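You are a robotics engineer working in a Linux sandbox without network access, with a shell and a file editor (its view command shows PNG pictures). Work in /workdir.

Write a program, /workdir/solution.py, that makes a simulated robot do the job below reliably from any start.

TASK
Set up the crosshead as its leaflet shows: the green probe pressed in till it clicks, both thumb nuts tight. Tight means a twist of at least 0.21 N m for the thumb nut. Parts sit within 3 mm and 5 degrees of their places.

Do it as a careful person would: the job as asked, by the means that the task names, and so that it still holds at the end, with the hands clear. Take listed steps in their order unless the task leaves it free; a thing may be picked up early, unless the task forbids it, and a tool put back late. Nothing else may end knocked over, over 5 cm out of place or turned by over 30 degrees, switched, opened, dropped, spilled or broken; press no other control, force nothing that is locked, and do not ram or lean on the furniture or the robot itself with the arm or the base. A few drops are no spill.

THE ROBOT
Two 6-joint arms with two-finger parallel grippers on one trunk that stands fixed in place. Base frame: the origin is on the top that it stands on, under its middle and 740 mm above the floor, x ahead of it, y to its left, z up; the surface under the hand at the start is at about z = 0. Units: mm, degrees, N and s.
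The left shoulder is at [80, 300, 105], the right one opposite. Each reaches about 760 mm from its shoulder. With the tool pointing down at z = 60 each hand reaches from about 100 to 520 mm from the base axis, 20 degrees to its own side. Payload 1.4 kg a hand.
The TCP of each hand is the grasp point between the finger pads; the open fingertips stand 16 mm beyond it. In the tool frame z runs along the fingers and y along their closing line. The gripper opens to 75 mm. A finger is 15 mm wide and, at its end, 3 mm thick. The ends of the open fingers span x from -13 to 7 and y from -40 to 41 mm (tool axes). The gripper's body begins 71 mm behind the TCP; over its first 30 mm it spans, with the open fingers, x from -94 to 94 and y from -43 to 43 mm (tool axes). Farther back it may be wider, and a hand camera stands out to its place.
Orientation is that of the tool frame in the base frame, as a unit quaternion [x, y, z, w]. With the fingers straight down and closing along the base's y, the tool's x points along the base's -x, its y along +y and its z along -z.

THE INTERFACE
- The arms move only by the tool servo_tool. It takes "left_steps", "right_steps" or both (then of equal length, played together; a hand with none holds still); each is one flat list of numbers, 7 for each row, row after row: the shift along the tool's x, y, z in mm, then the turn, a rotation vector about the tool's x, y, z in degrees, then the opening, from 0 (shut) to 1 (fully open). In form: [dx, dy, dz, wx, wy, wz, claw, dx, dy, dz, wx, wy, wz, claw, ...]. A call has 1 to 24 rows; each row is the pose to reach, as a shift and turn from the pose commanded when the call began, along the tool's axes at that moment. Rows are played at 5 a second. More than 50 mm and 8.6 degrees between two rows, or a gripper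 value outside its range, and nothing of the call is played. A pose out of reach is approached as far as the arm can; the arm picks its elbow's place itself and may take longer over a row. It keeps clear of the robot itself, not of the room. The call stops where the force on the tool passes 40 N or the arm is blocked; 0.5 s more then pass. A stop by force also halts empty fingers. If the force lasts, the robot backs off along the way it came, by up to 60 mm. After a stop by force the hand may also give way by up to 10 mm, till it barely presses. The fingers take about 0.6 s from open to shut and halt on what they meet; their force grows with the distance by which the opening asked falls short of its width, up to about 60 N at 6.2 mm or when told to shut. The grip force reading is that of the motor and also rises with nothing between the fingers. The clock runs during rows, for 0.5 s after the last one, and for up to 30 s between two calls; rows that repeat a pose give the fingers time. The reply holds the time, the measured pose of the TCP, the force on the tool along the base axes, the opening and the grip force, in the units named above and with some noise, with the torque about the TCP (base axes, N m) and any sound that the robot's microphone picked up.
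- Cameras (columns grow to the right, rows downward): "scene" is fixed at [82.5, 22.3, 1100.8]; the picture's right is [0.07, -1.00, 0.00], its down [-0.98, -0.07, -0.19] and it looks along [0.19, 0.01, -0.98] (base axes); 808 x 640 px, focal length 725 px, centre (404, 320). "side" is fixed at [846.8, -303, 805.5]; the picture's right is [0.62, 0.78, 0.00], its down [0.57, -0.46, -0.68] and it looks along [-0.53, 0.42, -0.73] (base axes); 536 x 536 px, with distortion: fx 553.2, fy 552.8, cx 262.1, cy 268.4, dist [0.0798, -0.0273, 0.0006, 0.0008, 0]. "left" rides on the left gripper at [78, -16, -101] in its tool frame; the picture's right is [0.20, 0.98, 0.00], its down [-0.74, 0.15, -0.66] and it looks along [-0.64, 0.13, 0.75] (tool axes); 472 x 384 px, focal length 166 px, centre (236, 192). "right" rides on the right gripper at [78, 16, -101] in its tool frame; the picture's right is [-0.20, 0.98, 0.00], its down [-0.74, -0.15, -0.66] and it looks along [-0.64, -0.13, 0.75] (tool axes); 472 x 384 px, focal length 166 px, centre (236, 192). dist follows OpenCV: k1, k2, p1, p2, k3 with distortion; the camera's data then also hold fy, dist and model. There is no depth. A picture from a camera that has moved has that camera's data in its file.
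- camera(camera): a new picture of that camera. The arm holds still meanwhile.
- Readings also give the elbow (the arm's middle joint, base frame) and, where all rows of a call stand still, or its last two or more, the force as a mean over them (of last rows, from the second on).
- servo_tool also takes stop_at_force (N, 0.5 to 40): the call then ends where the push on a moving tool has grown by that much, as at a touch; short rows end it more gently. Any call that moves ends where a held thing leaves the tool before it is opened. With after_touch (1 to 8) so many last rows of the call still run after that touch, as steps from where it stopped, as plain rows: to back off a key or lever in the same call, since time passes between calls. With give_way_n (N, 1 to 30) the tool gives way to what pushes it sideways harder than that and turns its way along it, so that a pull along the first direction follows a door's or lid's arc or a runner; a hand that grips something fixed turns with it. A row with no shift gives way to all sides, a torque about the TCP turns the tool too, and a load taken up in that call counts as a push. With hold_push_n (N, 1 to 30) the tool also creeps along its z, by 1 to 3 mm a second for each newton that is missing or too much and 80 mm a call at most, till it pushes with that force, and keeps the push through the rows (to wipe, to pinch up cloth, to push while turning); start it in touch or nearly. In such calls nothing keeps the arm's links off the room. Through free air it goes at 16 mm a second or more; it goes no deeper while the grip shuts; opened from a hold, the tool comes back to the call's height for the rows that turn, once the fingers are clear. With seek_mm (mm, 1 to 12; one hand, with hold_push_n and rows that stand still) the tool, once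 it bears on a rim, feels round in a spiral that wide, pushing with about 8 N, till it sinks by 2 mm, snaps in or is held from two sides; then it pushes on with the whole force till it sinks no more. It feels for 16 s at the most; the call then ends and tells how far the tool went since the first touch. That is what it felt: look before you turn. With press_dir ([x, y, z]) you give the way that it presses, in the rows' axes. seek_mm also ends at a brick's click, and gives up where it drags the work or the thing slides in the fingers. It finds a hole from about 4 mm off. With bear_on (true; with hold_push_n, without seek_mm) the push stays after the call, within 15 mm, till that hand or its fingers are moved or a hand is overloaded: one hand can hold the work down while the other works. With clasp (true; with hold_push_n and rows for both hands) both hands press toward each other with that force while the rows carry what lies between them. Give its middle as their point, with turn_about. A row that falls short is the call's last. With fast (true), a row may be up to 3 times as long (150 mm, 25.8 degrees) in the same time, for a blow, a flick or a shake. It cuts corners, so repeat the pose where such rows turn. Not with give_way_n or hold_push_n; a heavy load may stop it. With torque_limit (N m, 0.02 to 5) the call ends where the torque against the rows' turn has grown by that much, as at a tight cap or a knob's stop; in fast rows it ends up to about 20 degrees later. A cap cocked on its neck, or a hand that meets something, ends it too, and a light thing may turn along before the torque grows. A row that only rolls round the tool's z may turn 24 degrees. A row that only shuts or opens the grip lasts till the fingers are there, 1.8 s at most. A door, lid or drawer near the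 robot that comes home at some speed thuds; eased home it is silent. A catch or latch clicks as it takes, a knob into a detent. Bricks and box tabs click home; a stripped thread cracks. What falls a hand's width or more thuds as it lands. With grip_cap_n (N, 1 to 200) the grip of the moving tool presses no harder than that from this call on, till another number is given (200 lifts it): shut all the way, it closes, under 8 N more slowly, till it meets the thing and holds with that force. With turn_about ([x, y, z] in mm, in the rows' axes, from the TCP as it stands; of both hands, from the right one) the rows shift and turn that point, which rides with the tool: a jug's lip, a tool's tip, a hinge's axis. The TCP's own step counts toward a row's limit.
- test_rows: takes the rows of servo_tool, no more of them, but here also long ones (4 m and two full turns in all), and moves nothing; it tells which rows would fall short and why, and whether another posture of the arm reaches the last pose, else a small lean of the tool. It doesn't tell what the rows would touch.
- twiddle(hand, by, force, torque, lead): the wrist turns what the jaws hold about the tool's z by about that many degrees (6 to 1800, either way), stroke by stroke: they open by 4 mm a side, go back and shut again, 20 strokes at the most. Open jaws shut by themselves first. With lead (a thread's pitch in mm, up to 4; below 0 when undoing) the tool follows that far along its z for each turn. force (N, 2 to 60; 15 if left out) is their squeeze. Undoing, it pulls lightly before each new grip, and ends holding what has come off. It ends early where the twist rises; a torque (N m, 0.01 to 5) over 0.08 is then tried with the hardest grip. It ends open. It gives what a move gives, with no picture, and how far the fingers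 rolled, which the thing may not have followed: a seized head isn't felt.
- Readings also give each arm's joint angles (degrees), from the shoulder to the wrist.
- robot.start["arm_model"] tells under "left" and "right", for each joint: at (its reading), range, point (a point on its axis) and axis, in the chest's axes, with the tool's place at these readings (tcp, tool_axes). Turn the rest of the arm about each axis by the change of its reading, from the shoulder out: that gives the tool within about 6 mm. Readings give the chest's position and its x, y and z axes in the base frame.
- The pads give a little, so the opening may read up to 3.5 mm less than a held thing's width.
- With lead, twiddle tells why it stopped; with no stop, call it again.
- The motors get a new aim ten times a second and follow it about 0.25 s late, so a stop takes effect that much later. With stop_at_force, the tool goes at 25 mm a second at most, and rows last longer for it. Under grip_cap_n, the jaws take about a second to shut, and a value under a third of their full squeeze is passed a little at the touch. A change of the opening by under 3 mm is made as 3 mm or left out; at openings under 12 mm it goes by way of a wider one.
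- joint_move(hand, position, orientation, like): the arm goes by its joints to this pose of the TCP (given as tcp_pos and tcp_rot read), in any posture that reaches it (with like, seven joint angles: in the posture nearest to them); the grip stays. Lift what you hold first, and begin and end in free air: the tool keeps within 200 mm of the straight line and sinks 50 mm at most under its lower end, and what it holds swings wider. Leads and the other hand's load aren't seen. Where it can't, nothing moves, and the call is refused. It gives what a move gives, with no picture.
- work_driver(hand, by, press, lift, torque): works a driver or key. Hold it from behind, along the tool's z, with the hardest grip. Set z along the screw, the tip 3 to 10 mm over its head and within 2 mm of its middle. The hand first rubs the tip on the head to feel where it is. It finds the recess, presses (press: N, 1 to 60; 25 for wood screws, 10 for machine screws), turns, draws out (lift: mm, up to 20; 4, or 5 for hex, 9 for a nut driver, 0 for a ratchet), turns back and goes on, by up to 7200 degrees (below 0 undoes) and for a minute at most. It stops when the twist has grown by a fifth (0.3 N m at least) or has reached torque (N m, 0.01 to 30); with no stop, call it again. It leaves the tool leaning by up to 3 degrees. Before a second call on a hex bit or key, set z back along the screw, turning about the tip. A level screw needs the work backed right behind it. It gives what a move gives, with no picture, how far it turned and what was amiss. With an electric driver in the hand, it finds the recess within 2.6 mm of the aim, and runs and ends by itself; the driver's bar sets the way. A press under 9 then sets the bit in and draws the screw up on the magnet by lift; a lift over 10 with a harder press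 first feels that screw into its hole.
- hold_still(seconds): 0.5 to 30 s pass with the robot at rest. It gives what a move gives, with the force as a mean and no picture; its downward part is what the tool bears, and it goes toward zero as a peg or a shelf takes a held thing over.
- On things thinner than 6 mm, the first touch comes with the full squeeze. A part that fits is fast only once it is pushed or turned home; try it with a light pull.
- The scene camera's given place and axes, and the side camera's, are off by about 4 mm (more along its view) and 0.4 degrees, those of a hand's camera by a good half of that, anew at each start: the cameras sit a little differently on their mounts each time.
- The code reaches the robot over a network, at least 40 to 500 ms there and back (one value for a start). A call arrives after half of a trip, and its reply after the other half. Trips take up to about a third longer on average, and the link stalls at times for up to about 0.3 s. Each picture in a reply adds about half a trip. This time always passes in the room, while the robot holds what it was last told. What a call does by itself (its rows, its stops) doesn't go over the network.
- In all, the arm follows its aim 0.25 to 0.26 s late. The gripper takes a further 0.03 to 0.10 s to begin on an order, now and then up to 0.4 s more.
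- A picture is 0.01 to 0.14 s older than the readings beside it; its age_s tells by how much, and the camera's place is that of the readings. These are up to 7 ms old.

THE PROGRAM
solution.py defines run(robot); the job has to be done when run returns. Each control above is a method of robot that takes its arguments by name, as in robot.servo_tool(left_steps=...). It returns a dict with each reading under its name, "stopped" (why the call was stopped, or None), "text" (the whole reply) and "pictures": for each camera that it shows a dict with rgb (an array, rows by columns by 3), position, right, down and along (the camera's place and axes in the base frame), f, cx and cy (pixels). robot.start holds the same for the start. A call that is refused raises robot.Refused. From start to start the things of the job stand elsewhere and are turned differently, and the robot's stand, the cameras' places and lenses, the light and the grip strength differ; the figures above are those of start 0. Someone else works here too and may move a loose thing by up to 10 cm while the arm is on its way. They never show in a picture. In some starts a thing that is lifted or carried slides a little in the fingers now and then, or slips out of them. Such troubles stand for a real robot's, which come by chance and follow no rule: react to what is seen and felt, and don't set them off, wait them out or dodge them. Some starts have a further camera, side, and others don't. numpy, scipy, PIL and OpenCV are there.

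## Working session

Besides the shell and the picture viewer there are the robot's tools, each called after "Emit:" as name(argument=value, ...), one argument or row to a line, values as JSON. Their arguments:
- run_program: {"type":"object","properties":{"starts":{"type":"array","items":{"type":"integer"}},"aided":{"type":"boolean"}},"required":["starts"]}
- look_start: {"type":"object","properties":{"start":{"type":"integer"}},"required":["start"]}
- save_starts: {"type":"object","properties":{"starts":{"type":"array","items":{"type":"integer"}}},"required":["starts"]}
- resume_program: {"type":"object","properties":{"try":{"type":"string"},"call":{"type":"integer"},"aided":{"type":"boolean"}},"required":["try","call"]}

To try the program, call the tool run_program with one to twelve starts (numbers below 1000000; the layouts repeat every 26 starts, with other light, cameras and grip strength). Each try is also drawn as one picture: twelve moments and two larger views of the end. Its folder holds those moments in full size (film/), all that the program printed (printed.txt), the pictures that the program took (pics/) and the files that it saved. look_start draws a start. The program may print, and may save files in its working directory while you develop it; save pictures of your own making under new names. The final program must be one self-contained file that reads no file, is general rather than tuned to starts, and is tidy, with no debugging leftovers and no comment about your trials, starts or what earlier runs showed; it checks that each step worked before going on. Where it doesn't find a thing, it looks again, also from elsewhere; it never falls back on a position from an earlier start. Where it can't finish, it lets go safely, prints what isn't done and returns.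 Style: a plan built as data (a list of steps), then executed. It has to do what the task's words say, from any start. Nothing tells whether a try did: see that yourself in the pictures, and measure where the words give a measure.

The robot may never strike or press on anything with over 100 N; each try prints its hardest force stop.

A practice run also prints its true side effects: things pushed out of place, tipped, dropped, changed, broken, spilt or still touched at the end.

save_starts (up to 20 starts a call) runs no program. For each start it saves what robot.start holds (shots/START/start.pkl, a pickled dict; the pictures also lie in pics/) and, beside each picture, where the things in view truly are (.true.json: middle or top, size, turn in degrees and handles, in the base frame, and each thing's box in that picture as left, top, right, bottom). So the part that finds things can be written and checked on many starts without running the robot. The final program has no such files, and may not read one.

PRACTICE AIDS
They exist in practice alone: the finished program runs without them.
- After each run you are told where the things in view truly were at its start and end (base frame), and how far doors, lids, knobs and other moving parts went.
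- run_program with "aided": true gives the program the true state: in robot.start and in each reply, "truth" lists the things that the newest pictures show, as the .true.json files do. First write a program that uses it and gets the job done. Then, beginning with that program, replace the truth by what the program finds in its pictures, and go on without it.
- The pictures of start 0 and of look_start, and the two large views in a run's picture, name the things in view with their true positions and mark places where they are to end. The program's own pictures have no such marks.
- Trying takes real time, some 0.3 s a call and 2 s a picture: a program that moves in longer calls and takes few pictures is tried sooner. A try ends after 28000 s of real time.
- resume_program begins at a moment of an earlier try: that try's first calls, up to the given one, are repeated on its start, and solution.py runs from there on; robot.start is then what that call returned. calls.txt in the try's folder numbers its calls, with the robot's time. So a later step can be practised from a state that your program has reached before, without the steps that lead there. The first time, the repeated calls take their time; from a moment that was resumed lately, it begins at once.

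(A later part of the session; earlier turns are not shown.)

```bash
cd /workdir; cat src/e_*.py src/f_*.py
```

```text
# ---------------------------------------------------------------- moving an arm

FRICTION_LAG = 0.2  # degrees by which a joint trails its command
STIFFNESS = np.radians([80, 80, 80, 10, 10, 10])  # N m for each degree between a joint and its command
MIDDLE = np.array([30.0, 5, 85, 70, 90, 0])
SAG = np.array([0, 0.015, 0.008, 0, -0.012, 0])  # share by which a joint truly turns more than its motor
MODEL_SPREAD = np.array([2.0] * 6 + [8, 8, 4, 0.7, 0.7, 1] + [0.25] * 3 + [0.005, 0.01, 0.01, 0.01, 0.01, 0.005])


class Trouble(Exception):
    """A step did not go as planned."""


@dataclass
class Sighting:
    """A thing's pose in the hand camera's frame, kept for calibrating the arm."""

    q: np.ndarray
    landmark: Thing
    seen: np.ndarray
    weight: np.ndarray


class Arm:
    """One arm. Postures are the motors' angles; poses are where the tool truly is."""

    def __init__(self, robot, side):
        self.robot, self.side, self.chain = robot, side, Chain(robot.start, side)
        self.offsets, self.gains, self.stand, self.sightings = np.zeros(6), 1 + SAG, np.eye(4), []
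        self.bias, self.strain = np.zeros(6), np.zeros(6)
        self.opening, self.held, self.grip, self.sounds = OPENING, None, None, set()
        self.failures = []
        self.read(robot.start)
        self.aim, self.guessing = self.q, False
        self.mount = self.given_mount = inverse(self.pose) @ camera_pose(robot.start["pictures"][side])

    def read(self, reply):
        self.reply = reply
        given = pose(Rotation.from_quat(reply[f"{self.side}_tcp_rot"]).as_matrix(), reply[f"{self.side}_tcp_pos"])
        q = np.array(reply[f"{self.side}_joint angles"])[MOVING_JOINTS]
        back = inverse(self.chain.forward(q))
        J = untwist(back @ self.chain.forward(q + 0.01 * np.eye(6))).T / 0.01
        self.q = q + np.linalg.solve(J.T @ J + np.eye(6), J.T @ untwist(back @ given))
        self.width = reply[f"{self.side}_width"]
        self.listen(reply)
        self.force = np.array(reply.get(f"{self.side}_mean force", reply[f"{self.side}_contact_force"]))

    def listen(self, reply):
        self.sounds |= set(re.findall("[a-z]+", str(reply.get("heard", ""))))

    @property
    def pose(self):
        return self.forward(self.q)

    @property
    def foot(self):
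        """The middle of the held part's underside."""
        return carry(self.pose, self.grip[:3, 3])

    @property
    def doubt(self):
        """The extra room that the arm needs while it is hardly calibrated."""
        return max(28 - 14 * len(self.sightings), 0)

    def joints(self, q):
        """The joints' true angles for the motors' angles."""
        return MIDDLE + (q - MIDDLE) * self.gains + self.offsets

    def forward(self, q):
        return self.stand @ self.chain.forward(self.joints(q))

    def posture(self, T):
        return MIDDLE + (self.chain.backward(inverse(self.stand) @ T) - self.offsets - MIDDLE) / self.gains

    def spheres(self, q, opening, load=None):
        """Spheres round the forearm, the hand and points that it carries, for many postures."""
        _, elbow, wrist, T = self.chain.links(self.joints(q))
        local = Jaws(opening).spheres(self.chain.sign)
        if load is not None:
            local = np.vstack([local, np.c_[load, np.zeros(len(load))]])
        hand = local[:, :3] @ np.swapaxes(T[..., :3, :3], -1, -2) + T[..., None, :3, 3]
        fore = elbow[..., None, :] + np.linspace(0, 1, 5)[:, None] * (wrist - elbow)[..., None, :]
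        centres = carry(self.stand, np.concatenate([hand, fore], -2))
        radii = np.broadcast_to(np.r_[local[:, 3], [48] * 5][:, None], centres.shape[:-1] + (1,))
        return np.concatenate([centres, radii], -1)

    def rows(self, aims):
        rows = untwist(inverse(self.chain.forward(self.aim)) @ self.chain.forward(aims))
        return {f"{self.side}_steps": np.c_[rows, np.full(len(rows), self.opening / OPENING)].ravel().tolist()}

    def reaches(self, T):
        """Whether the robot lets the hand come down to a pose, with a little to spare."""
        inward = unit((self.chain.base - T[:3, 3]) * (1, 1, 0))
        q = self.posture(np.array([raised(T, 50), raised(T, 25), T, shifted(T, 4 * (inward - UP))])) + self.bias
        if self.chain.self_gap(q).min() > 35:
            return True
        aims = np.vstack([np.linspace(self.aim, q[0], 12)[1:-1], q])
        return not np.isnan(aims).any() and "fall short" not in self.robot.test_rows(**self.rows(aims))["text"]

    def paced(self, aims, pace):
        """The postures, with more put between those that lie too far apart for one row."""
        aims = np.vstack([self.aim, aims])
        poses = self.chain.forward(aims)
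        steps = untwist(inverse(poses[:-1]) @ poses[1:])
        counts = np.maximum(norm(steps[:, :3], axis=1) / 44, norm(steps[:, 3:], axis=1) / 8) // pace + 1
        return np.vstack([np.linspace(a, b, int(count) + 1)[1:] for a, b, count in zip(aims, aims[1:], counts)])

    def play(self, aims, **options):
        """Commands the motors through postures; returns why the robot stopped, if it did."""
        if np.isnan(aims).any():
            raise Trouble(f"the {self.side} arm does not reach there")
        aims = self.paced(np.clip(aims, self.chain.low + 0.3, self.chain.high - 0.3), 3 if options.get("fast") else 1)
        for first in range(0, len(aims), 24):
            chunk = aims[first:first + 24]
            self.read(self.robot.servo_tool(**self.rows(chunk), **options))
            self.aim = chunk[-1]
            if stop := self.reply["stopped"] or next((key for key in self.reply if "out of reach" in key), None):
                self.aim, self.strain, self.guessing = self.q + self.bias, np.zeros(6), True
                if self.held and "left the tool" in stop:
                    kind, self.held = self.held.kind, None
                    raise Trouble(f"the {kind} slipped out of the fingers")
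                return stop
        return None

    def anchor(self):
        """After a stop the command is only guessed; a move in joint space that goes nowhere makes it known again."""
        if not self.guessing:
            return
        self.aim = self.q + self.bias
        T = self.chain.forward(self.aim)
        with contextlib.suppress(self.robot.Refused):
            self.read(self.robot.joint_move(
                hand=self.side, position=T[:3, 3].tolist(), like=np.insert(self.aim, 2, 0).tolist(),
                orientation=Rotation.from_matrix(T[:3, :3]).as_quat().tolist()))
            self.guessing = False
        dbg("anchored", self.guessing, self.q, self.aim)

    def follow(self, postures, free=True, **options):
        """Runs through postures, leading each joint by what friction and load hold it back."""
        aims = []
        for step, q in zip(np.diff([self.q, *postures], axis=0), postures):
            self.strain = np.clip(self.strain + 0.7 * step, -FRICTION_LAG, FRICTION_LAG)
            aims.append(q + self.bias + self.strain)
        stop = self.play(aims, **options)
        if free and not stop and not self.guessing and self.chain.slack(aims[-1]) > 0.5:
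            self.bias = np.clip(self.bias + 0.6 * (postures[-1] - self.q), -2, 2)
        return stop

    def sweep(self, waypoints):
        """Moves smoothly through postures in free air."""
        self.anchor()
        corners, bias = np.array([self.q, *waypoints]), self.bias
        fine = np.vstack([np.linspace(a, b, 40, endpoint=False) for a, b in zip(corners, corners[1:])] + [corners[-1]])
        poses = self.chain.forward(fine)
        steps = untwist(inverse(poses[:-1]) @ poses[1:])
        rows = np.r_[0, np.cumsum(np.maximum(norm(steps[:, :3], axis=1) / 36, norm(steps[:, 3:], axis=1) / 7.5))]
        ticks = np.arange(1, int(rows[-1]) + 4)
        speeds = np.minimum(np.minimum(ticks / 2, ticks[::-1] / 3), 1)
        marks = np.cumsum(speeds) / speeds.sum() * rows[-1]
        stop = self.follow(np.array([np.interp(marks, rows, joint) for joint in fine.T]).T)
        dbg("swept", self.side, self.q, self.aim - self.q, self.pose[:3, 3] - self.forward(corners[-1])[:3, 3], self.held is not None)
        if stop or np.abs(self.q - corners[-1]).max() > 4:
            self.bias = bias
            raise Trouble(f"the {self.side} arm fell short: {stop or 'it was held back'}")

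    def line(self, T, step=10.0, rest=0, **options):
        """Moves the tool straight to a pose, by `step` mm a row."""
        start = self.pose
        d = untwist(inverse(start) @ T)
        count = int(max(norm(d[:3]) / step, norm(d[3:]) / 5)) + 1
        poses = np.array([between(start, T, min(k / count, 1)) for k in range(1, count + 1 + rest)])
        return self.follow(self.posture(poses), **options)

    def withdraw(self, height):
        """Raises the fingertips straight up, leaning the hand outward as far as the joints need it."""
        tip = carry(self.pose, TIP * UP)
        across = unit(np.cross(tip - self.chain.base, UP))
        leans = Rotation.from_rotvec(np.arange(0, 31, 2.0)[:, None] * across, degrees=True).as_matrix()
        poses = np.array([raised(turned(self.pose, R, tip), height) for R in leans])
        able = self.chain.slack(self.posture(poses)) > min(2.5, self.chain.slack(self.q) - 0.5)
        if able.any():
            self.line(poses[able.argmax()], 8)
        elif height > 12:
            self.withdraw(height - 10)

    def settle(self, T, point=(0, 0, TIP), tolerance=0.8):
        """Repeats a move until a point of the tool lies about where the pose puts it."""
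        bias = self.bias
        for tries_left in range(4, -1, -1):
            miss = norm((carry(self.pose, point) - carry(T, point)) * (1, 1, 0.6))
            if miss < (tolerance * (1.6 - 0.15 * tries_left) if tries_left else 3.5):
                return
            if not tries_left or self.line(T):
                break
        self.bias = bias
        raise Trouble(f"the {self.side} hand was held back")

    def levers(self, point):
        """How a point that rides with the tool moves (m) and turns (rad) with each joint (rad)."""
        now, moved = self.pose, self.forward(self.q + 0.01 * np.eye(6)) @ inverse(self.pose)
        turns = Rotation.from_matrix(moved[:, :3, :3]).as_rotvec()
        return np.c_[((moved @ np.r_[point, 1])[:, :3] - point) / 1000, turns] / np.radians(0.01)

    def bear(self, point, down=0.0, torque=0.0, rows=3):
        """Bears down on a point and twists clockwise about it, and lets go of all other strain."""
        aim = self.q + self.bias + self.levers(point) @ (0, 0, -down, 0, 0, -torque) / STIFFNESS
        self.strain = np.zeros(6)
        return self.play(np.linspace(self.aim, aim, max(rows, int(np.abs(aim - self.aim).max() / 2)) + 1)[1:])

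    def load(self, point):
        """The force (N) and torque (N m) that the tool puts on a point, by how far the joints are held back."""
        weights = 1 / (STIFFNESS * FRICTION_LAG)
        A = np.vstack([weights[:, None] * self.levers(point), np.diag([0.1, 0.1, 0.05, 3, 3, 0.5])])
        return np.linalg.lstsq(A, np.r_[(self.aim - self.q - self.bias) / FRICTION_LAG, np.zeros(6)], rcond=None)[0]

    def set_opening(self, opening, **options):
        self.opening = float(np.clip(opening, 0, OPENING))
        self.play([self.aim], **options)

    def look(self):
        reply = self.robot.camera(camera=self.side)
        self.listen(reply)
        return View(reply["pictures"][self.side], self.pose @ self.mount, [(Jaws(self.width), self.pose)])

    def find_mount(self, view):
        """Places the camera on the hand by where the fingertips show in its picture."""
        view.T, hiders, view.hiders = self.given_mount, view.hiders, []
        guesses = pose(p=np.array(list(itertools.product(range(-7, 8), range(-6, 7), (-4, 0, 4))), float))
        fit = search_shape(view, Fingertips(self.width), np.eye(4), np.array([3, 3, 3, 0, 0, 0]), guesses)
        if fit.agreement > 0.85:
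            self.mount = self.given_mount = inverse(fit.T) @ self.given_mount
        view.T, view.hiders = self.pose @ self.mount, hiders
        return fit.agreement > 0.85

    def calibrate(self, view, landmark, fit):
        """Fits the joints' offsets and the arm's stand to all that its camera has seen."""
        eye = carry(inverse(fit.pivot), view.T[:3, 3])
        doubt = np.linalg.inv(fit.information + 1e-3 * np.eye(6))
        doubt += np.diag([0.3] * 3 + [0.2 if landmark.kind == "block" else 30] * 3) ** 2
        doubt[:3, :3] += np.outer(eye, eye) * (0.2 / landmark.shape.radius) ** 2
        weight = np.linalg.cholesky(np.linalg.inv(doubt)).T
        self.sightings.append(Sighting(self.q, landmark, inverse(view.T) @ fit.pivot, weight))

        marks = list(dict.fromkeys(s.landmark for s in self.sightings))
        index = [marks.index(s.landmark) for s in self.sightings]
        q, seen, weights = (np.array([getattr(s, k) for s in self.sightings]) for k in ("q", "seen", "weight"))
        places = np.array([s.landmark.T for s in self.sightings])
        play = np.array([(0.01,) * 3 if m.kind == "block" else (8, 8, 0.5) for m in marks])
        foot = pose(p=self.chain.base)

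        def errors(x):
            offsets, stand, lean, gains, moves = np.split(x * np.r_[MODEL_SPREAD, play.ravel()], (6, 12, 15, 21))
            self.offsets, self.gains = offsets, 1 + SAG + gains
            self.stand, self.mount = foot @ twist(stand) @ inverse(foot), twist([0, 0, 0, *lean]) @ self.given_mount
            misses = untwist(inverse(self.forward(q) @ self.mount @ seen) @ pose(p=moves.reshape(-1, 3)[index]) @ places)
            misses = (weights @ misses[..., None])[..., 0]
            return np.r_[(misses / (1 + (misses ** 2).sum(1, keepdims=True) / 25) ** 0.25).ravel(), x]

        errors(least_squares(errors, np.zeros(len(MODEL_SPREAD) + play.size), method="lm", xtol=1e-4).x)
        view.T, view.hiders = self.pose @ self.mount, [(Jaws(self.width), self.pose)]
# ---------------------------------------------------------------- finding things by their colours

TABLE_COLOUR = np.array([0.66, 1.0, 0.83], np.float32)
STANDING, LYING = np.eye(4), pose(about(1, 84.5), (-29, 0, 4.6))
LEANING = pose(about(1, 36))


def ramp(x, low, high):
    return np.clip((x - low) / (high - low), 0, 1)


def colour_maps(view, covered=()):
    """How much each pixel looks like each material; spheres in `covered` blank out the arms."""
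    r, g, b = np.moveaxis(view.rgb, -1, 0)
    table = (g > 1.25 * r) & (g > 1.05 * b) & (g < 2 * r)
    glare = ramp(np.minimum(r, g), 205, 235) * ramp(b / (r + 1), 0.97, 0.88)
    typical = np.median(view.rgb[table], 0) if table.any() else 100 * TABLE_COLOUR
    r, g, b = np.moveaxis(view.rgb / typical * TABLE_COLOUR + 0.02, -1, 0)
    grey = (r + g + b) / 3
    solid, warm, blue = ramp(r / g, 0.74, 0.86), ramp(b / r, 0.9, 0.76), ramp(b / g, 1.15, 1.35)
    green = ramp(b / g, 0.76, 0.68) * ramp(r / g, 0.76, 0.66)
    plain = solid * (1 - warm) * (1 - blue)
    brightest = cv2.dilate(grey, np.ones((7, 7)))
    maps = {"solid": solid, "warm": np.maximum(warm * solid, glare), "blue": blue, "green": green,
            "table": (1 - solid) * (1 - blue) * (1 - green), "cold": 1 - warm * ramp(grey, 0.5, 1),
            "steel": plain * ramp(grey, 0.6, 0.9), "black": solid * (1 - warm) * ramp(grey, 1.5, 1.2),
            "white": solid * ramp(b / r, 0.6, 0.72) * ramp(grey, 0.9, 1.2),
            "hole": ramp(grey / brightest, 0.85, 0.6), "shade": ramp(grey / brightest, 0.9, 0.75),
            "face": ramp(grey / brightest, 0.55, 0.75)}
    seen = np.ones(grey.shape, np.float32)
    for x, y, z, radius in covered:
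        point = carry(inverse(view.T), (x, y, z))
        if point[2] > radius:
            cv2.circle(seen, np.round(view.pixels(point)).astype(int), int(radius * view.focal[0] / point[2]), 0, -1)
    seen[[0, -1]] = seen[:, [0, -1]] = 0
    return {name: (m * seen + 0.5 * (1 - seen) * (name == "table")).astype(np.float32) for name, m in maps.items()}


def circles(z, *radii):
    return np.vstack([r * spokes(12) + z * UP for r in radii])


def border(z, a, b):
    return np.vstack([lattice((-a, a), np.linspace(-b, b, 5), [z]), lattice(np.linspace(-a, a, 5), (-b, b), [z])])


@dataclass
class Look:
    """How a thing looks when it rests in one way: zones of (material, points, share expected)."""

    kind: str
    zones: list
    rest: np.ndarray = field(default_factory=lambda: STANDING)
    yaws: tuple = (0,)
    stride: float = 1.2


LOOKS = [
    Look("sleeve", [("steel", circles(40, 17, 24), 1), ("table", circles(40, 32), 0.7), ("hole", circles(30, 1), 0.7)]),
    Look("guider", [("warm", circles(20, 7, 13), 0.9), ("table", circles(20, 20), 0.7), ("face", circles(20, 13), 0.9),
                    ("shade", circles(28, 5), 0.8)]),
    Look("ring", [("warm", circles(16, 18.5, 24), 1), ("table", circles(16, 32), 0.7), ("cold", circles(16, 4, 11), 0.8)]),
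    Look("carrier", [("black", circles(22, 19, 24), 1), ("table", circles(14, 35), 0.9), ("shade", circles(22, 14), 0.4)]),
    Look("die", [("steel", circles(17, 13), 0.9), ("steel", circles(26, 5), 0.9), ("table", circles(17, 21), 0.8)]),
    Look("heater", [("white", circles(58, 1, 5.5), 1), ("face", circles(58, 1), 1), ("table", circles(58, 12.5), 0.7)]),
    Look("probe", [("green", circles(46, 1, 4), 1), ("warm", circles(24, 14), 0.55)], flat(0, 0, 0, 22)),
    Look("plate", [("black", lattice((-53, -30, -18, 18, 30, 53), (-15, 15), [10]), 1), ("table", border(5, 64, 28), 0.9),
                   ("table", circles(5, 4), 0.8)], yaws=range(0, 180, 6), stride=3),
    Look("collar", [("steel", circles(9, 7.7), 0.9), ("hole", circles(9, 1), 1), ("table", circles(9, 15), 0.8)]),
    Look("nut", [("warm", circles(14, 7, 12), 1), ("face", circles(14, 7, 11), 1), ("hole", circles(14, 1), 1),
                 ("table", circles(14, 20), 0.7)]),
    Look("heater", [("white", lattice([-4], (-4, 4), (41, 47, 54)), 1), ("solid", lattice([-4], [0], (4, 12, 20, 28)), 0.8),
                    ("table", lattice([0], (-9.5, 9.5), (2, 12, 22)), 0.9), ("table", lattice([0], (-13, 13), (42, 54)), 0.9),
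                    ("table", lattice([0], (-3, 3), (-6, 65)), 0.9)], LYING, range(0, 360, 8), 2),
]
BLOCK_LOOK = Look("block", [("steel", lattice((-52, -27, 27, 52), (-52, -25, 25, 52), [TOP]), 1), ("blue", border(10, 67, 79), 0.5),
                            ("table", border(10, 100, 94), 0.8), ("face", border(TOP, 54, 54), 1)], yaws=range(0, 180, 5), stride=4)
RACK_LOOK = Look("rack", [("warm", lattice((-12, 12), np.linspace(-98, 98, 8), [44]), 1), ("table", border(30, 34, 116), 0.8)],
                 yaws=range(0, 180, 4), stride=5)
LEAFLET_LOOK = Look("leaflet", [("white", lattice([0], np.linspace(-200, 200, 9), (8, 50)), 0.8),
                                ("table", lattice([0], np.linspace(-200, 200, 9), (-10, -25)), 0.9),
                                ("table", lattice([0], (-235, -222, 222, 235), (5, 20, 35)), 0.9),
                                ("hole", lattice([0], np.linspace(-190, 190, 20), np.linspace(20, 160, 8)), 0.12)],
                    LEANING, range(0, 360, 3), 8)


def likeness(view, maps, look, places, yaw):
    """Of many places on the table, those where a thing of this look may stand, with their scores."""
    scores, eye = np.ones(len(places)), inverse(view.T)
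    for material, points, share in look.zones:
        local = carry(flat(0, 0, yaw) @ look.rest, points) @ eye[:3, :3].T
        value = sample(maps[material], view.pixels(carry(eye, places)[:, None] + local)).mean(1) / share
        scores = scores * (np.minimum(value, 1) + 0.1 * value) / 1.1
        places, scores = places[scores > 0.25], scores[scores > 0.25]
        if not len(places):
            break
    return places, scores


def spot(view, maps, look, count=8):
    """The best places for a look, as (score, pose), best first."""
    material, points, _ = look.zones[0]
    anchor = carry(look.rest, points[0])
    rows, columns = np.nonzero(maps[material] > 0.5)
    hits = view.on_level(np.c_[columns, rows].astype(float), anchor[2])
    hits = hits[(np.abs(hits[:, 0] - 350) < 550) & (np.abs(hits[:, 1]) < 1100)]
    cells = np.round(hits[:, :2] / look.stride) @ (1, 1j)
    hits = hits[np.unique(cells, return_index=True)[1]]
    hits = hits[near_table(view, maps, hits, look)]
    found = []
    for yaw in look.yaws if len(hits) else ():
        places, scores = likeness(view, maps, look, hits - about(2, yaw) @ anchor, yaw)
        found += [(score, place, yaw) for score, place in zip(scores, places)]
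    best = []
    for score, place, yaw in sorted(found, key=lambda f: -f[0]):
        T = flat(place[0], place[1], yaw) @ look.rest
        if all(norm(T[:2, 3] - other[:2, 3]) > 15 for _, other in best):
            best.append((score, T))
        if len(best) == count:
            break
    return best


def near_table(view, maps, points, look):
    """Which points show close enough to the table's colour to be the rim of a thing."""
    away = cv2.distanceTransform((maps["table"] < 0.9).astype(np.uint8), cv2.DIST_L2, 3)
    return sample(away, view.project(points)) * norm(points - view.T[:3, 3], axis=1) / view.focal[0] < 15 + 8 * look.stride


def blank(view, maps, thing):
    """Takes a known thing out of the colour maps."""
    points = thing.shape.hull[thing.shape.hull[:, 0] == 0] if thing.kind == "leaflet" else thing.shape.hull
    outline = cv2.convexHull(view.project(carry(thing.T, points[points[:, 2] != STUD_TOP] * 0.95)).astype(np.int32))
    for name, m in maps.items():
        cv2.fillConvexPoly(m, outline, 0.7 if name == "table" else 0)


def spot_parts(view, maps, kinds, hiders):
    """What may be loose parts of these kinds, as (score, thing), best first."""
    found = []
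    for look in LOOKS:
        shape, spread = SHAPES[look.kind], np.array([3, 3, 0, 0, 0, 5 * (len(look.yaws) > 1)])
        for score, T in spot(view, maps, look) if look.kind in kinds else ():
            fit = fit_shape(view, shape, T, spread, pose(p=T[:3, 3]), others=hiders)
            found.append((score * min(1, fit.agreement / 0.7) ** 0.5, Thing(look.kind, shape, fit.T)))
    return sorted(found, key=lambda f: -f[0])


def overlap(a, b):
    """Whether two things stand too close to be both real."""
    inner = carry(inverse(a.T) @ b.T, (b.shape.hull - b.shape.middle) * 0.7 + b.shape.middle)
    return a.shape.distance(inner).min() < 0 or norm((a.place - b.place)[:2]) < (32 if a.kind == b.kind else 15)
```

```bash
cd /workdir; cat src/g_*.py src/h_*.py src/z_*.py
```

```text
# ---------------------------------------------------------------- planning grasps and ways

GRIPS = {  # width between the pads, height of the fingertips over the part's foot
    "sleeve": (54, 32), "guider": (30, 12), "ring": (54, 3), "carrier": (54, 8), "die": (32, 10.5),
    "heater": (16, 40), "probe": (14, 35), "plate": (42, 2), "collar": (22, 2), "nut": (30, 5.5)}
OTHER_GRIPS = {"heater": [(0, 0, 6)], "plate": [(x, 0, 0) for x in (-38, -20, 20, 38)]}  # shifts of the fingertips
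BANKS = (0, 10, -10, 20, -20)  # tilts of the closing line, for parts that level fingers cannot get at
CRUISE_FLOOR = 70.0


def grasp(kind, place, tilt, heading):
    """The tool's pose that holds an upright part standing at a place. Leaning fingers reach past its axis."""
    R, t = tool_turn(tilt, heading), np.radians(np.asarray(tilt, float))[..., None]
    past = 6.5 * np.sign(t) * (np.cos(t) - np.cos(2 * t)) * about(2, heading)[..., 0]
    return pose(R, place + past + (GRIPS[kind][1] + 6.5 * np.abs(np.sin(t))) * UP - R @ (-1, 0, TIP))


def lying(T):
    return T[2, 2] < 0.7


def at_rest(T):
    """How a part stands once it is let go in a stance."""
    return T if lying(T) else level(T)


def grips(kind, fine, loose, flat_out):
    """Poses of the tool in the frame of a part that it holds, and how awkward each is.

    A part that is only to be moved may be held off its middle, and from any side if it lies flat.
    """
    tilts = np.arange(-130, 131, 5.0) if flat_out else np.arange(-45, 68, 2.5) if fine else np.arange(-10, 66, 5.0)
    places = np.array([(0, 0, 0), *(OTHER_GRIPS.get(kind, ()) if loose else ())], float)
    awkward = np.abs(tilts - 10) / 10 + np.maximum(-10 - tilts, 0) / 6
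    awkward = norm(places, axis=1)[:, None] / 6 + np.minimum(awkward, 5 if flat_out else 99)
    return np.concatenate([grasp(kind, place, tilts, 0) for place in places]), awkward.ravel()


def is_round(thing):
    """Whether a thing, as it rests, looks alike from all sides."""
    return not thing.shape.boxes and not lying(thing.T)


def stances(thing, step, banks=(0,)):
    """The part's frame, turned in each way in which the fingers can close on it; a bank tips it as they do."""
    if not is_round(thing):
        return thing.T @ pose(about(2, np.array([0.0, 180.0])))
    R = (thing.T[:3, :3] @ about(2, np.arange(0, 360, step)) @ about(0, np.array(banks, float)[:, None])).reshape(-1, 3, 3)
    waist = (GRIPS[thing.kind][1] + 8) * UP
    return pose(R, thing.place + waist - R @ waist)


def holding(stance, grip):
    """The tool's pose on a part, with the fingertips kept off the table."""
    T = stance @ grip
    lowest = (T[..., 2, :] @ np.array([(-6, 0, TIP, 1), (6.5, 0, TIP, 1)]).T).min(-1)
    return pose(p=np.maximum(2 - lowest, 0)[..., None] * UP) @ T


def lift_height(thing):
    """How far the fingers rise from a grasp to stand clear over the part, and the part over its hole."""
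    return max(thing.shape.height - GRIPS[thing.kind][1], min(thing.place[2], 36)) + 14


def rate(arm, poses, opening, rise, things):
    """What it costs to work at tool poses and come to them from above; infinite where it cannot be done."""
    q = arm.posture(np.array([raised(poses, h) for h in (0, min(12, rise), (12 + rise) / 2, rise)]))
    slack = arm.chain.slack(q).min(0)
    costs, able = np.full(slack.shape, np.inf), slack > 2
    if able.any():
        q = q[:, able]
        spheres = arm.spheres(q, opening)
        gaps, own = clearance(spheres, things), arm.chain.self_gap(q).min(0)
        gaps[0] = np.where(gaps[0] > 0, clearance(spheres[0][:, spheres[0, 0, :, 3] > 11], things), -1)
        cost = 25 / (slack[able] + 1) + np.maximum(11 - gaps.min(0), 0) + np.maximum(25 - own, 0) / 4
        cost += (np.abs(q[0, :, 5]) + np.abs(q[0, :, 4] - 90)) / 90
        costs[able] = np.where((gaps.min(0) > 0) & (gaps[0] > 3) & (own > -25), cost, np.inf)
    for failed in arm.failures:
        alike = (poses[..., :3, :3] * failed[:3, :3]).sum((-1, -2)) > 2.8
        costs += 6 * (alike & (norm(poses[..., :3, 3] - failed[:3, 3], axis=-1) < 70))
    return costs


class Site:
    """The ways in which an arm can hold a part in one place: a cost for each grip and each stance."""

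    def __init__(self, arm, stands, holds, opening, rise, things):
        self.arm, self.stands, self.tools = arm, stands, holding(stands, holds[:, None])
        self.costs = rate(arm, self.tools, min(opening, OPENING), rise, things)
        self.costs += 30 * np.abs(stands[:, 2, 1])

    def stance(self, grip):
        """The best stance for a grip; None if the robot refuses it, and then it is struck out."""
        best = self.costs[grip].argmin()
        if self.arm.reaches(self.tools[grip, best]):
            return self.stands[best]
        self.costs[grip, best] = np.inf
        return None


def cruise_postures(arm, ends):
    """Postures high over the table to pass through between two others."""
    found = []
    for q in ends:
        reach = norm((arm.chain.forward(q)[:3, 3] - arm.chain.base)[:2])
        for radius, height in itertools.product((reach, 0.5 * reach + 90, 170), (150, 220, 300)):
            R = tool_turn(np.array([0, 10, 20, 30, 45, 60]), 0)
            options = arm.chain.backward(pose(R, arm.chain.base * (1, 1, 0) + (radius, 0, height)))
            found += [(q[0], *o[1:5], q[5]) for o in options[arm.chain.slack(options) > 4][:1]]
    return found


def route(arm, goal, things):
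    """Postures that lead the arm and what it holds to a goal, clear of the things and no farther out than needed."""
    nodes = np.array([arm.q, goal, *cruise_postures(arm, (arm.q, goal))])
    poses = arm.forward(nodes)
    load = None if arm.held is None else carry(arm.grip, arm.held.shape.hull)
    lengths = np.maximum(np.abs(nodes[:, None] - nodes).max(-1), norm(poses[:, None, :3, 3] - poses[:, :3, 3], axis=-1) / 4)
    at_ends = np.minimum(clearance(arm.spheres(nodes[:2], arm.opening, load), things), arm.chain.self_gap(nodes[:2]))
    farthest = max(norm((poses[:2, :3, 3] - arm.chain.base)[:, :2], axis=1).max() + 30, 360)

    @functools.lru_cache(maxsize=None)
    def room(i, j, doubt):
        q = np.linspace(nodes[i], nodes[j], int(lengths[i, j] / 2.5) + 2)
        spheres, tool = arm.spheres(q, arm.opening, load), arm.forward(q)[:, None, :3, 3]
        away = norm(tool - poses[:2, :3, 3], axis=-1)
        aside = norm((tool - poses[:2, :3, 3])[..., :2], axis=-1).min(1)
        if ((spheres[..., 2] - spheres[..., 3]).min(1) < np.minimum(aside - 10, CRUISE_FLOOR)).any():
            return -1.0
        if norm((tool - arm.chain.base)[..., :2], axis=-1).max() > farthest:
            return -1.0
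        gaps = np.minimum(clearance(spheres + (0, 0, 0, doubt), things), arm.chain.self_gap(q))
        return np.where(gaps < (at_ends - doubt - 2 + away / 8).min(1), gaps, 40).min()

    ways = [(0, *via, 1) for count in range(3) for via in itertools.permutations(range(2, len(nodes)), count)]
    ways.sort(key=lambda way: sum(lengths[leg] + 3 for leg in zip(way, way[1:])))
    for doubt, margin in ((arm.doubt, 24), (0, 24), (0, 14), (0, 6)):
        for way in ways:
            if all(room(*leg, doubt) > margin for leg in zip(way, way[1:])):
                return nodes[list(way[1:])]
    raise Trouble(f"no clear way for the {arm.side} arm")
# ---------------------------------------------------------------- seating parts and turning nuts

PECKS = [(0, 0), (0, 0), (1.8, 0), (-1.8, 0), (0, 1.4), (0, -1.4), (3.6, 0), (-3.6, 0),
         (1.8, 1.4), (-1.8, -1.4), (1.8, -1.4), (-1.8, 1.4)]
CLICKS = {"snap", "click"}
PITCH = 1.25    # of the studs' thread
NUT_GRIP = 7.0  # how much lower than for carrying a nut is gripped for turning
TIGHT = 0.45    # N m, well over the least that is asked, as it is felt through the joints


@dataclass(frozen=True)
class Seat:
    """Where a part belongs in the block's frame. The other heights count from there."""

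    kind: str
    place: tuple
    entry: float       # where the part meets its hole or stud
    rise: float        # where it hangs clear over everything
    rest: float = 0.0  # where it comes to rest before it is pressed or screwed home

    def frame(self, block):
        return block @ flat(*self.place[:2], 90, self.place[2])


@dataclass
class Hold:
    """A way to move a part: the arm, the tool's pose in the part's frame, and the part's stance at either end."""

    cost: float
    arm: Arm
    thing: Thing
    grip: np.ndarray
    take: np.ndarray
    put: np.ndarray = None


class Insertion:
    """Brings a held part over its seat, finds the way in by light touches, and pushes it home."""

    def __init__(self, job, seat, hold):
        self.job, self.seat, self.arm, self.block = job, seat, hold.arm, job.block.T
        self.turn = pose(seat.frame(self.block)[:3, :3].T @ hold.put[:3, :3])
        self.drift = np.array([2.3 * hold.grip[0, 2], 0])  # a part that lands slides on, as the wrist gives

    @property
    def frame(self):
        return self.seat.frame(self.block) @ self.turn

    @property
    def foot(self):
        return carry(inverse(self.frame), self.arm.foot)

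    def aim(self, x, y, height):
        return self.frame @ flat(x, y, 0, height) @ inverse(self.arm.grip)

    def look(self, learn=False):
        if self.arm.guessing:
            raise Trouble(f"the hand met something over the {self.seat.kind}'s seat")
        view, self.block = self.job.see_block(self.arm, learn)
        return view

    def touch(self, spot, reach):
        """Comes down on a spot near the seat's axis, and follows the part down for as long as it sinks."""
        arm, seat, (x, y) = self.arm, self.seat, spot - self.drift
        if self.foot[2] < seat.entry + 2:
            arm.line(self.aim(*self.foot[:2], seat.entry + 5), 6, free=False)
        if norm(self.foot[:2] - (x, y)) > 1.5:
            arm.line(self.aim(x, y, seat.entry + 5))
        arm.settle(self.aim(x, y, seat.entry + 2.5), arm.grip[:3, 3])
        dbg("above", x, y, self.foot - seat.entry * UP)
        arm.line(self.aim(x, y, seat.entry - reach), 2, free=False)
        dbg("peck", self.foot - seat.entry * UP, arm.load(arm.foot))
        if self.foot[2] > seat.entry - 1:
            self.drift = np.clip(self.drift + 0.4 * (self.foot[:2] - spot - 0.4 * self.drift), -2.5, 2.5)
        for _ in range(8):
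            before = self.foot[2]
            if seat.rest + 1 < before < seat.entry - 3.5:
                stride = min(2 * (seat.entry - before), 20)
                arm.line(self.aim(*self.foot[:2], max(before - stride, seat.rest - 3)), 4, free=False)
            if before - self.foot[2] < 2:
                arm.bear(arm.foot, 5)
            dbg("sank", self.foot - seat.entry * UP, arm.load(arm.foot))
            if before - self.foot[2] < 0.7 or arm.guessing:
                break

    def run(self):
        """Ends with the part home, or so far in that it slides home once it is let go."""
        job, seat, arm = self.job, self.seat, self.arm
        job.travel(arm, self.aim(0, 0, seat.rise))
        job.check_grip(arm, self.look(learn=True))
        arm.line(self.aim(0, 0, seat.entry + 4), 4)
        self.look()
        depth = seat.entry - seat.rest
        beside = [(0, 4.2)] if depth < 4 else []
        for count, spot in enumerate(np.array(beside + PECKS, float)):
            self.touch(spot, 3.5 if count else 4.5)
            view = self.look()
            dbg("stopped at", self.foot, self.drift)
            if count >= len(beside) and self.foot[2] < max(seat.rest + min(3.5, depth / 2), seat.entry - 7):
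                arm.bear(arm.foot, 1)
                return
            job.check_grip(arm, view, self.frame[2, 3] + seat.entry + 0.7 if abs(self.foot[2] - seat.entry) < 5 else None)
            dbg("slid", self.foot - seat.entry * UP)
        raise Trouble(f"the {seat.kind} does not go in")


class Wrench:
    """A hand that stands over a nut and turns it in strokes about the upright, between two headings."""

    def __init__(self, arm, place, tilt, first, last):
        self.arm, self.place, self.tilt, self.first, self.last = arm, place, tilt, first, last
        self.middle, self.gripped = (first + last) / 2, False

    @property
    def heading(self):
        return self.middle + wrap(bearing(self.arm.pose[:, 1]) - 90 - self.middle)

    @property
    def twist(self):
        return -self.arm.load(self.place)[5]

    def swing(self, heading, pace):
        headings = np.linspace(self.heading, heading, int(abs(heading - self.heading) / pace) + 2)[1:]
        return self.arm.follow(self.arm.posture(grasp("nut", self.place, self.tilt, headings)), free=False, fast=True)

    def swing_open(self, heading):
        self.arm.set_opening(46)
        self.arm.anchor()
        if self.swing(heading, 22):
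            raise Trouble("the hand met something by the nut")

    def regrip(self, force):
        """Lets go, swings back, by whole flats of the nut if it can, and grips with a force."""
        back = self.first + 2 - self.heading
        heading = self.heading + (back // 45 * 45 if self.gripped and back > 45 else back - 2)
        self.swing_open(heading)
        self.arm.settle(grasp("nut", self.place, self.tilt, heading), tolerance=1.5)
        self.gripped = True
        self.arm.set_opening(0, grip_cap_n=force)
        if not 25 < self.arm.width < 32:
            raise Trouble("the fingers missed the nut")

    def turn(self, degrees, pace):
        """Turns clockwise as far as asked or as the stroke goes; returns how far."""
        before = self.heading
        self.swing(max(before - degrees, self.last), pace)
        return before - self.heading

    def tighten(self, drag):
        """One stroke with the full grip; returns whether the twist beyond the joints' drag came to stay high."""
        self.regrip(200)
        twists = [0.13] * 3
        while self.heading > self.last + 3 and min(twists[-3:]) < TIGHT and len(twists) < 150:
            if max(twists[-2:]) < 0.1:
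                self.turn(12, 4)
            else:
                self.arm.bear(self.place, 0, drag + min(twists[-1] + 0.3, TIGHT + 0.2), rows=2)
            if self.arm.guessing:
                return twists[-1] > 0.75 * TIGHT
            twists.append(self.twist - drag)
            dbg("twist", self.heading, self.arm.width, twists[-1], self.arm.reply[self.arm.side + "_wrist_torque"][2])
        self.arm.bear(self.place)
        return min(twists[-3:]) >= TIGHT

    def leave(self):
        self.swing_open(self.middle)
        self.arm.withdraw(30)
# ---------------------------------------------------------------- the plan


@dataclass(frozen=True)
class Step:
    title: str
    action: object
    arguments: tuple = ()


def fitting(*seats):
    return [Step(f"fit the {seat.kind}", Job.fit, (seat,)) for seat in seats]


PROBE = Seat("probe", (*PROBE_HOLE, 46), 24, 35, 9)
NUTS = [Seat("nut", (x, y, 140), 10, 22, 7) for x, y in STUDS]
PLAN = [
    Step("lift the hands", Job.unfold),
    Step("find the crosshead", Job.find_fixtures),
    Step("find the parts", Job.find_parts),
    *(Step(f"calibrate the {side} arm", Job.calibrate, (side,)) for side in ("right", "left")),
    *fitting(Seat("sleeve", (0, 0, 40), 30, 42),
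             Seat("guider", (0, 0, 68.5), 11.5, 24),
             Seat("ring", (0, 0, 80), 8.5, 40),
             Seat("carrier", (0, 0, 90), 6, 32),
             Seat("die", (0, 0, 104), 8, 20),
             *(Seat("heater", (x, y, 32.5), 37.5, 49) for x, y in HEATER_HOLES),
             PROBE),
    Step("press the probe in", Job.press, (PROBE,)),
    *fitting(Seat("plate", (0, 0, 121), 29, 40),
             *(Seat("collar", (x, y, 131), 19, 30) for x, y in STUDS)),
    *(step for nut in NUTS for step in (*fitting(nut), Step("run the nut down", Job.run_down, (nut,)))),
    *(Step("tighten the nut", Job.tighten, (nut,)) for nut in (NUTS[1], NUTS[0], NUTS[1])),
    Step("clear the hands", Job.clear_way),
]


def run(robot):
    job = Job(robot)
    for done, step in enumerate(PLAN):
        if trouble := job.perform(step):
            job.withdraw()
            print(f"Stopped: {trouble}. Not done: {', '.join(left.title for left in PLAN[done:])}.")
            return
    print("The crosshead is set up.")
```

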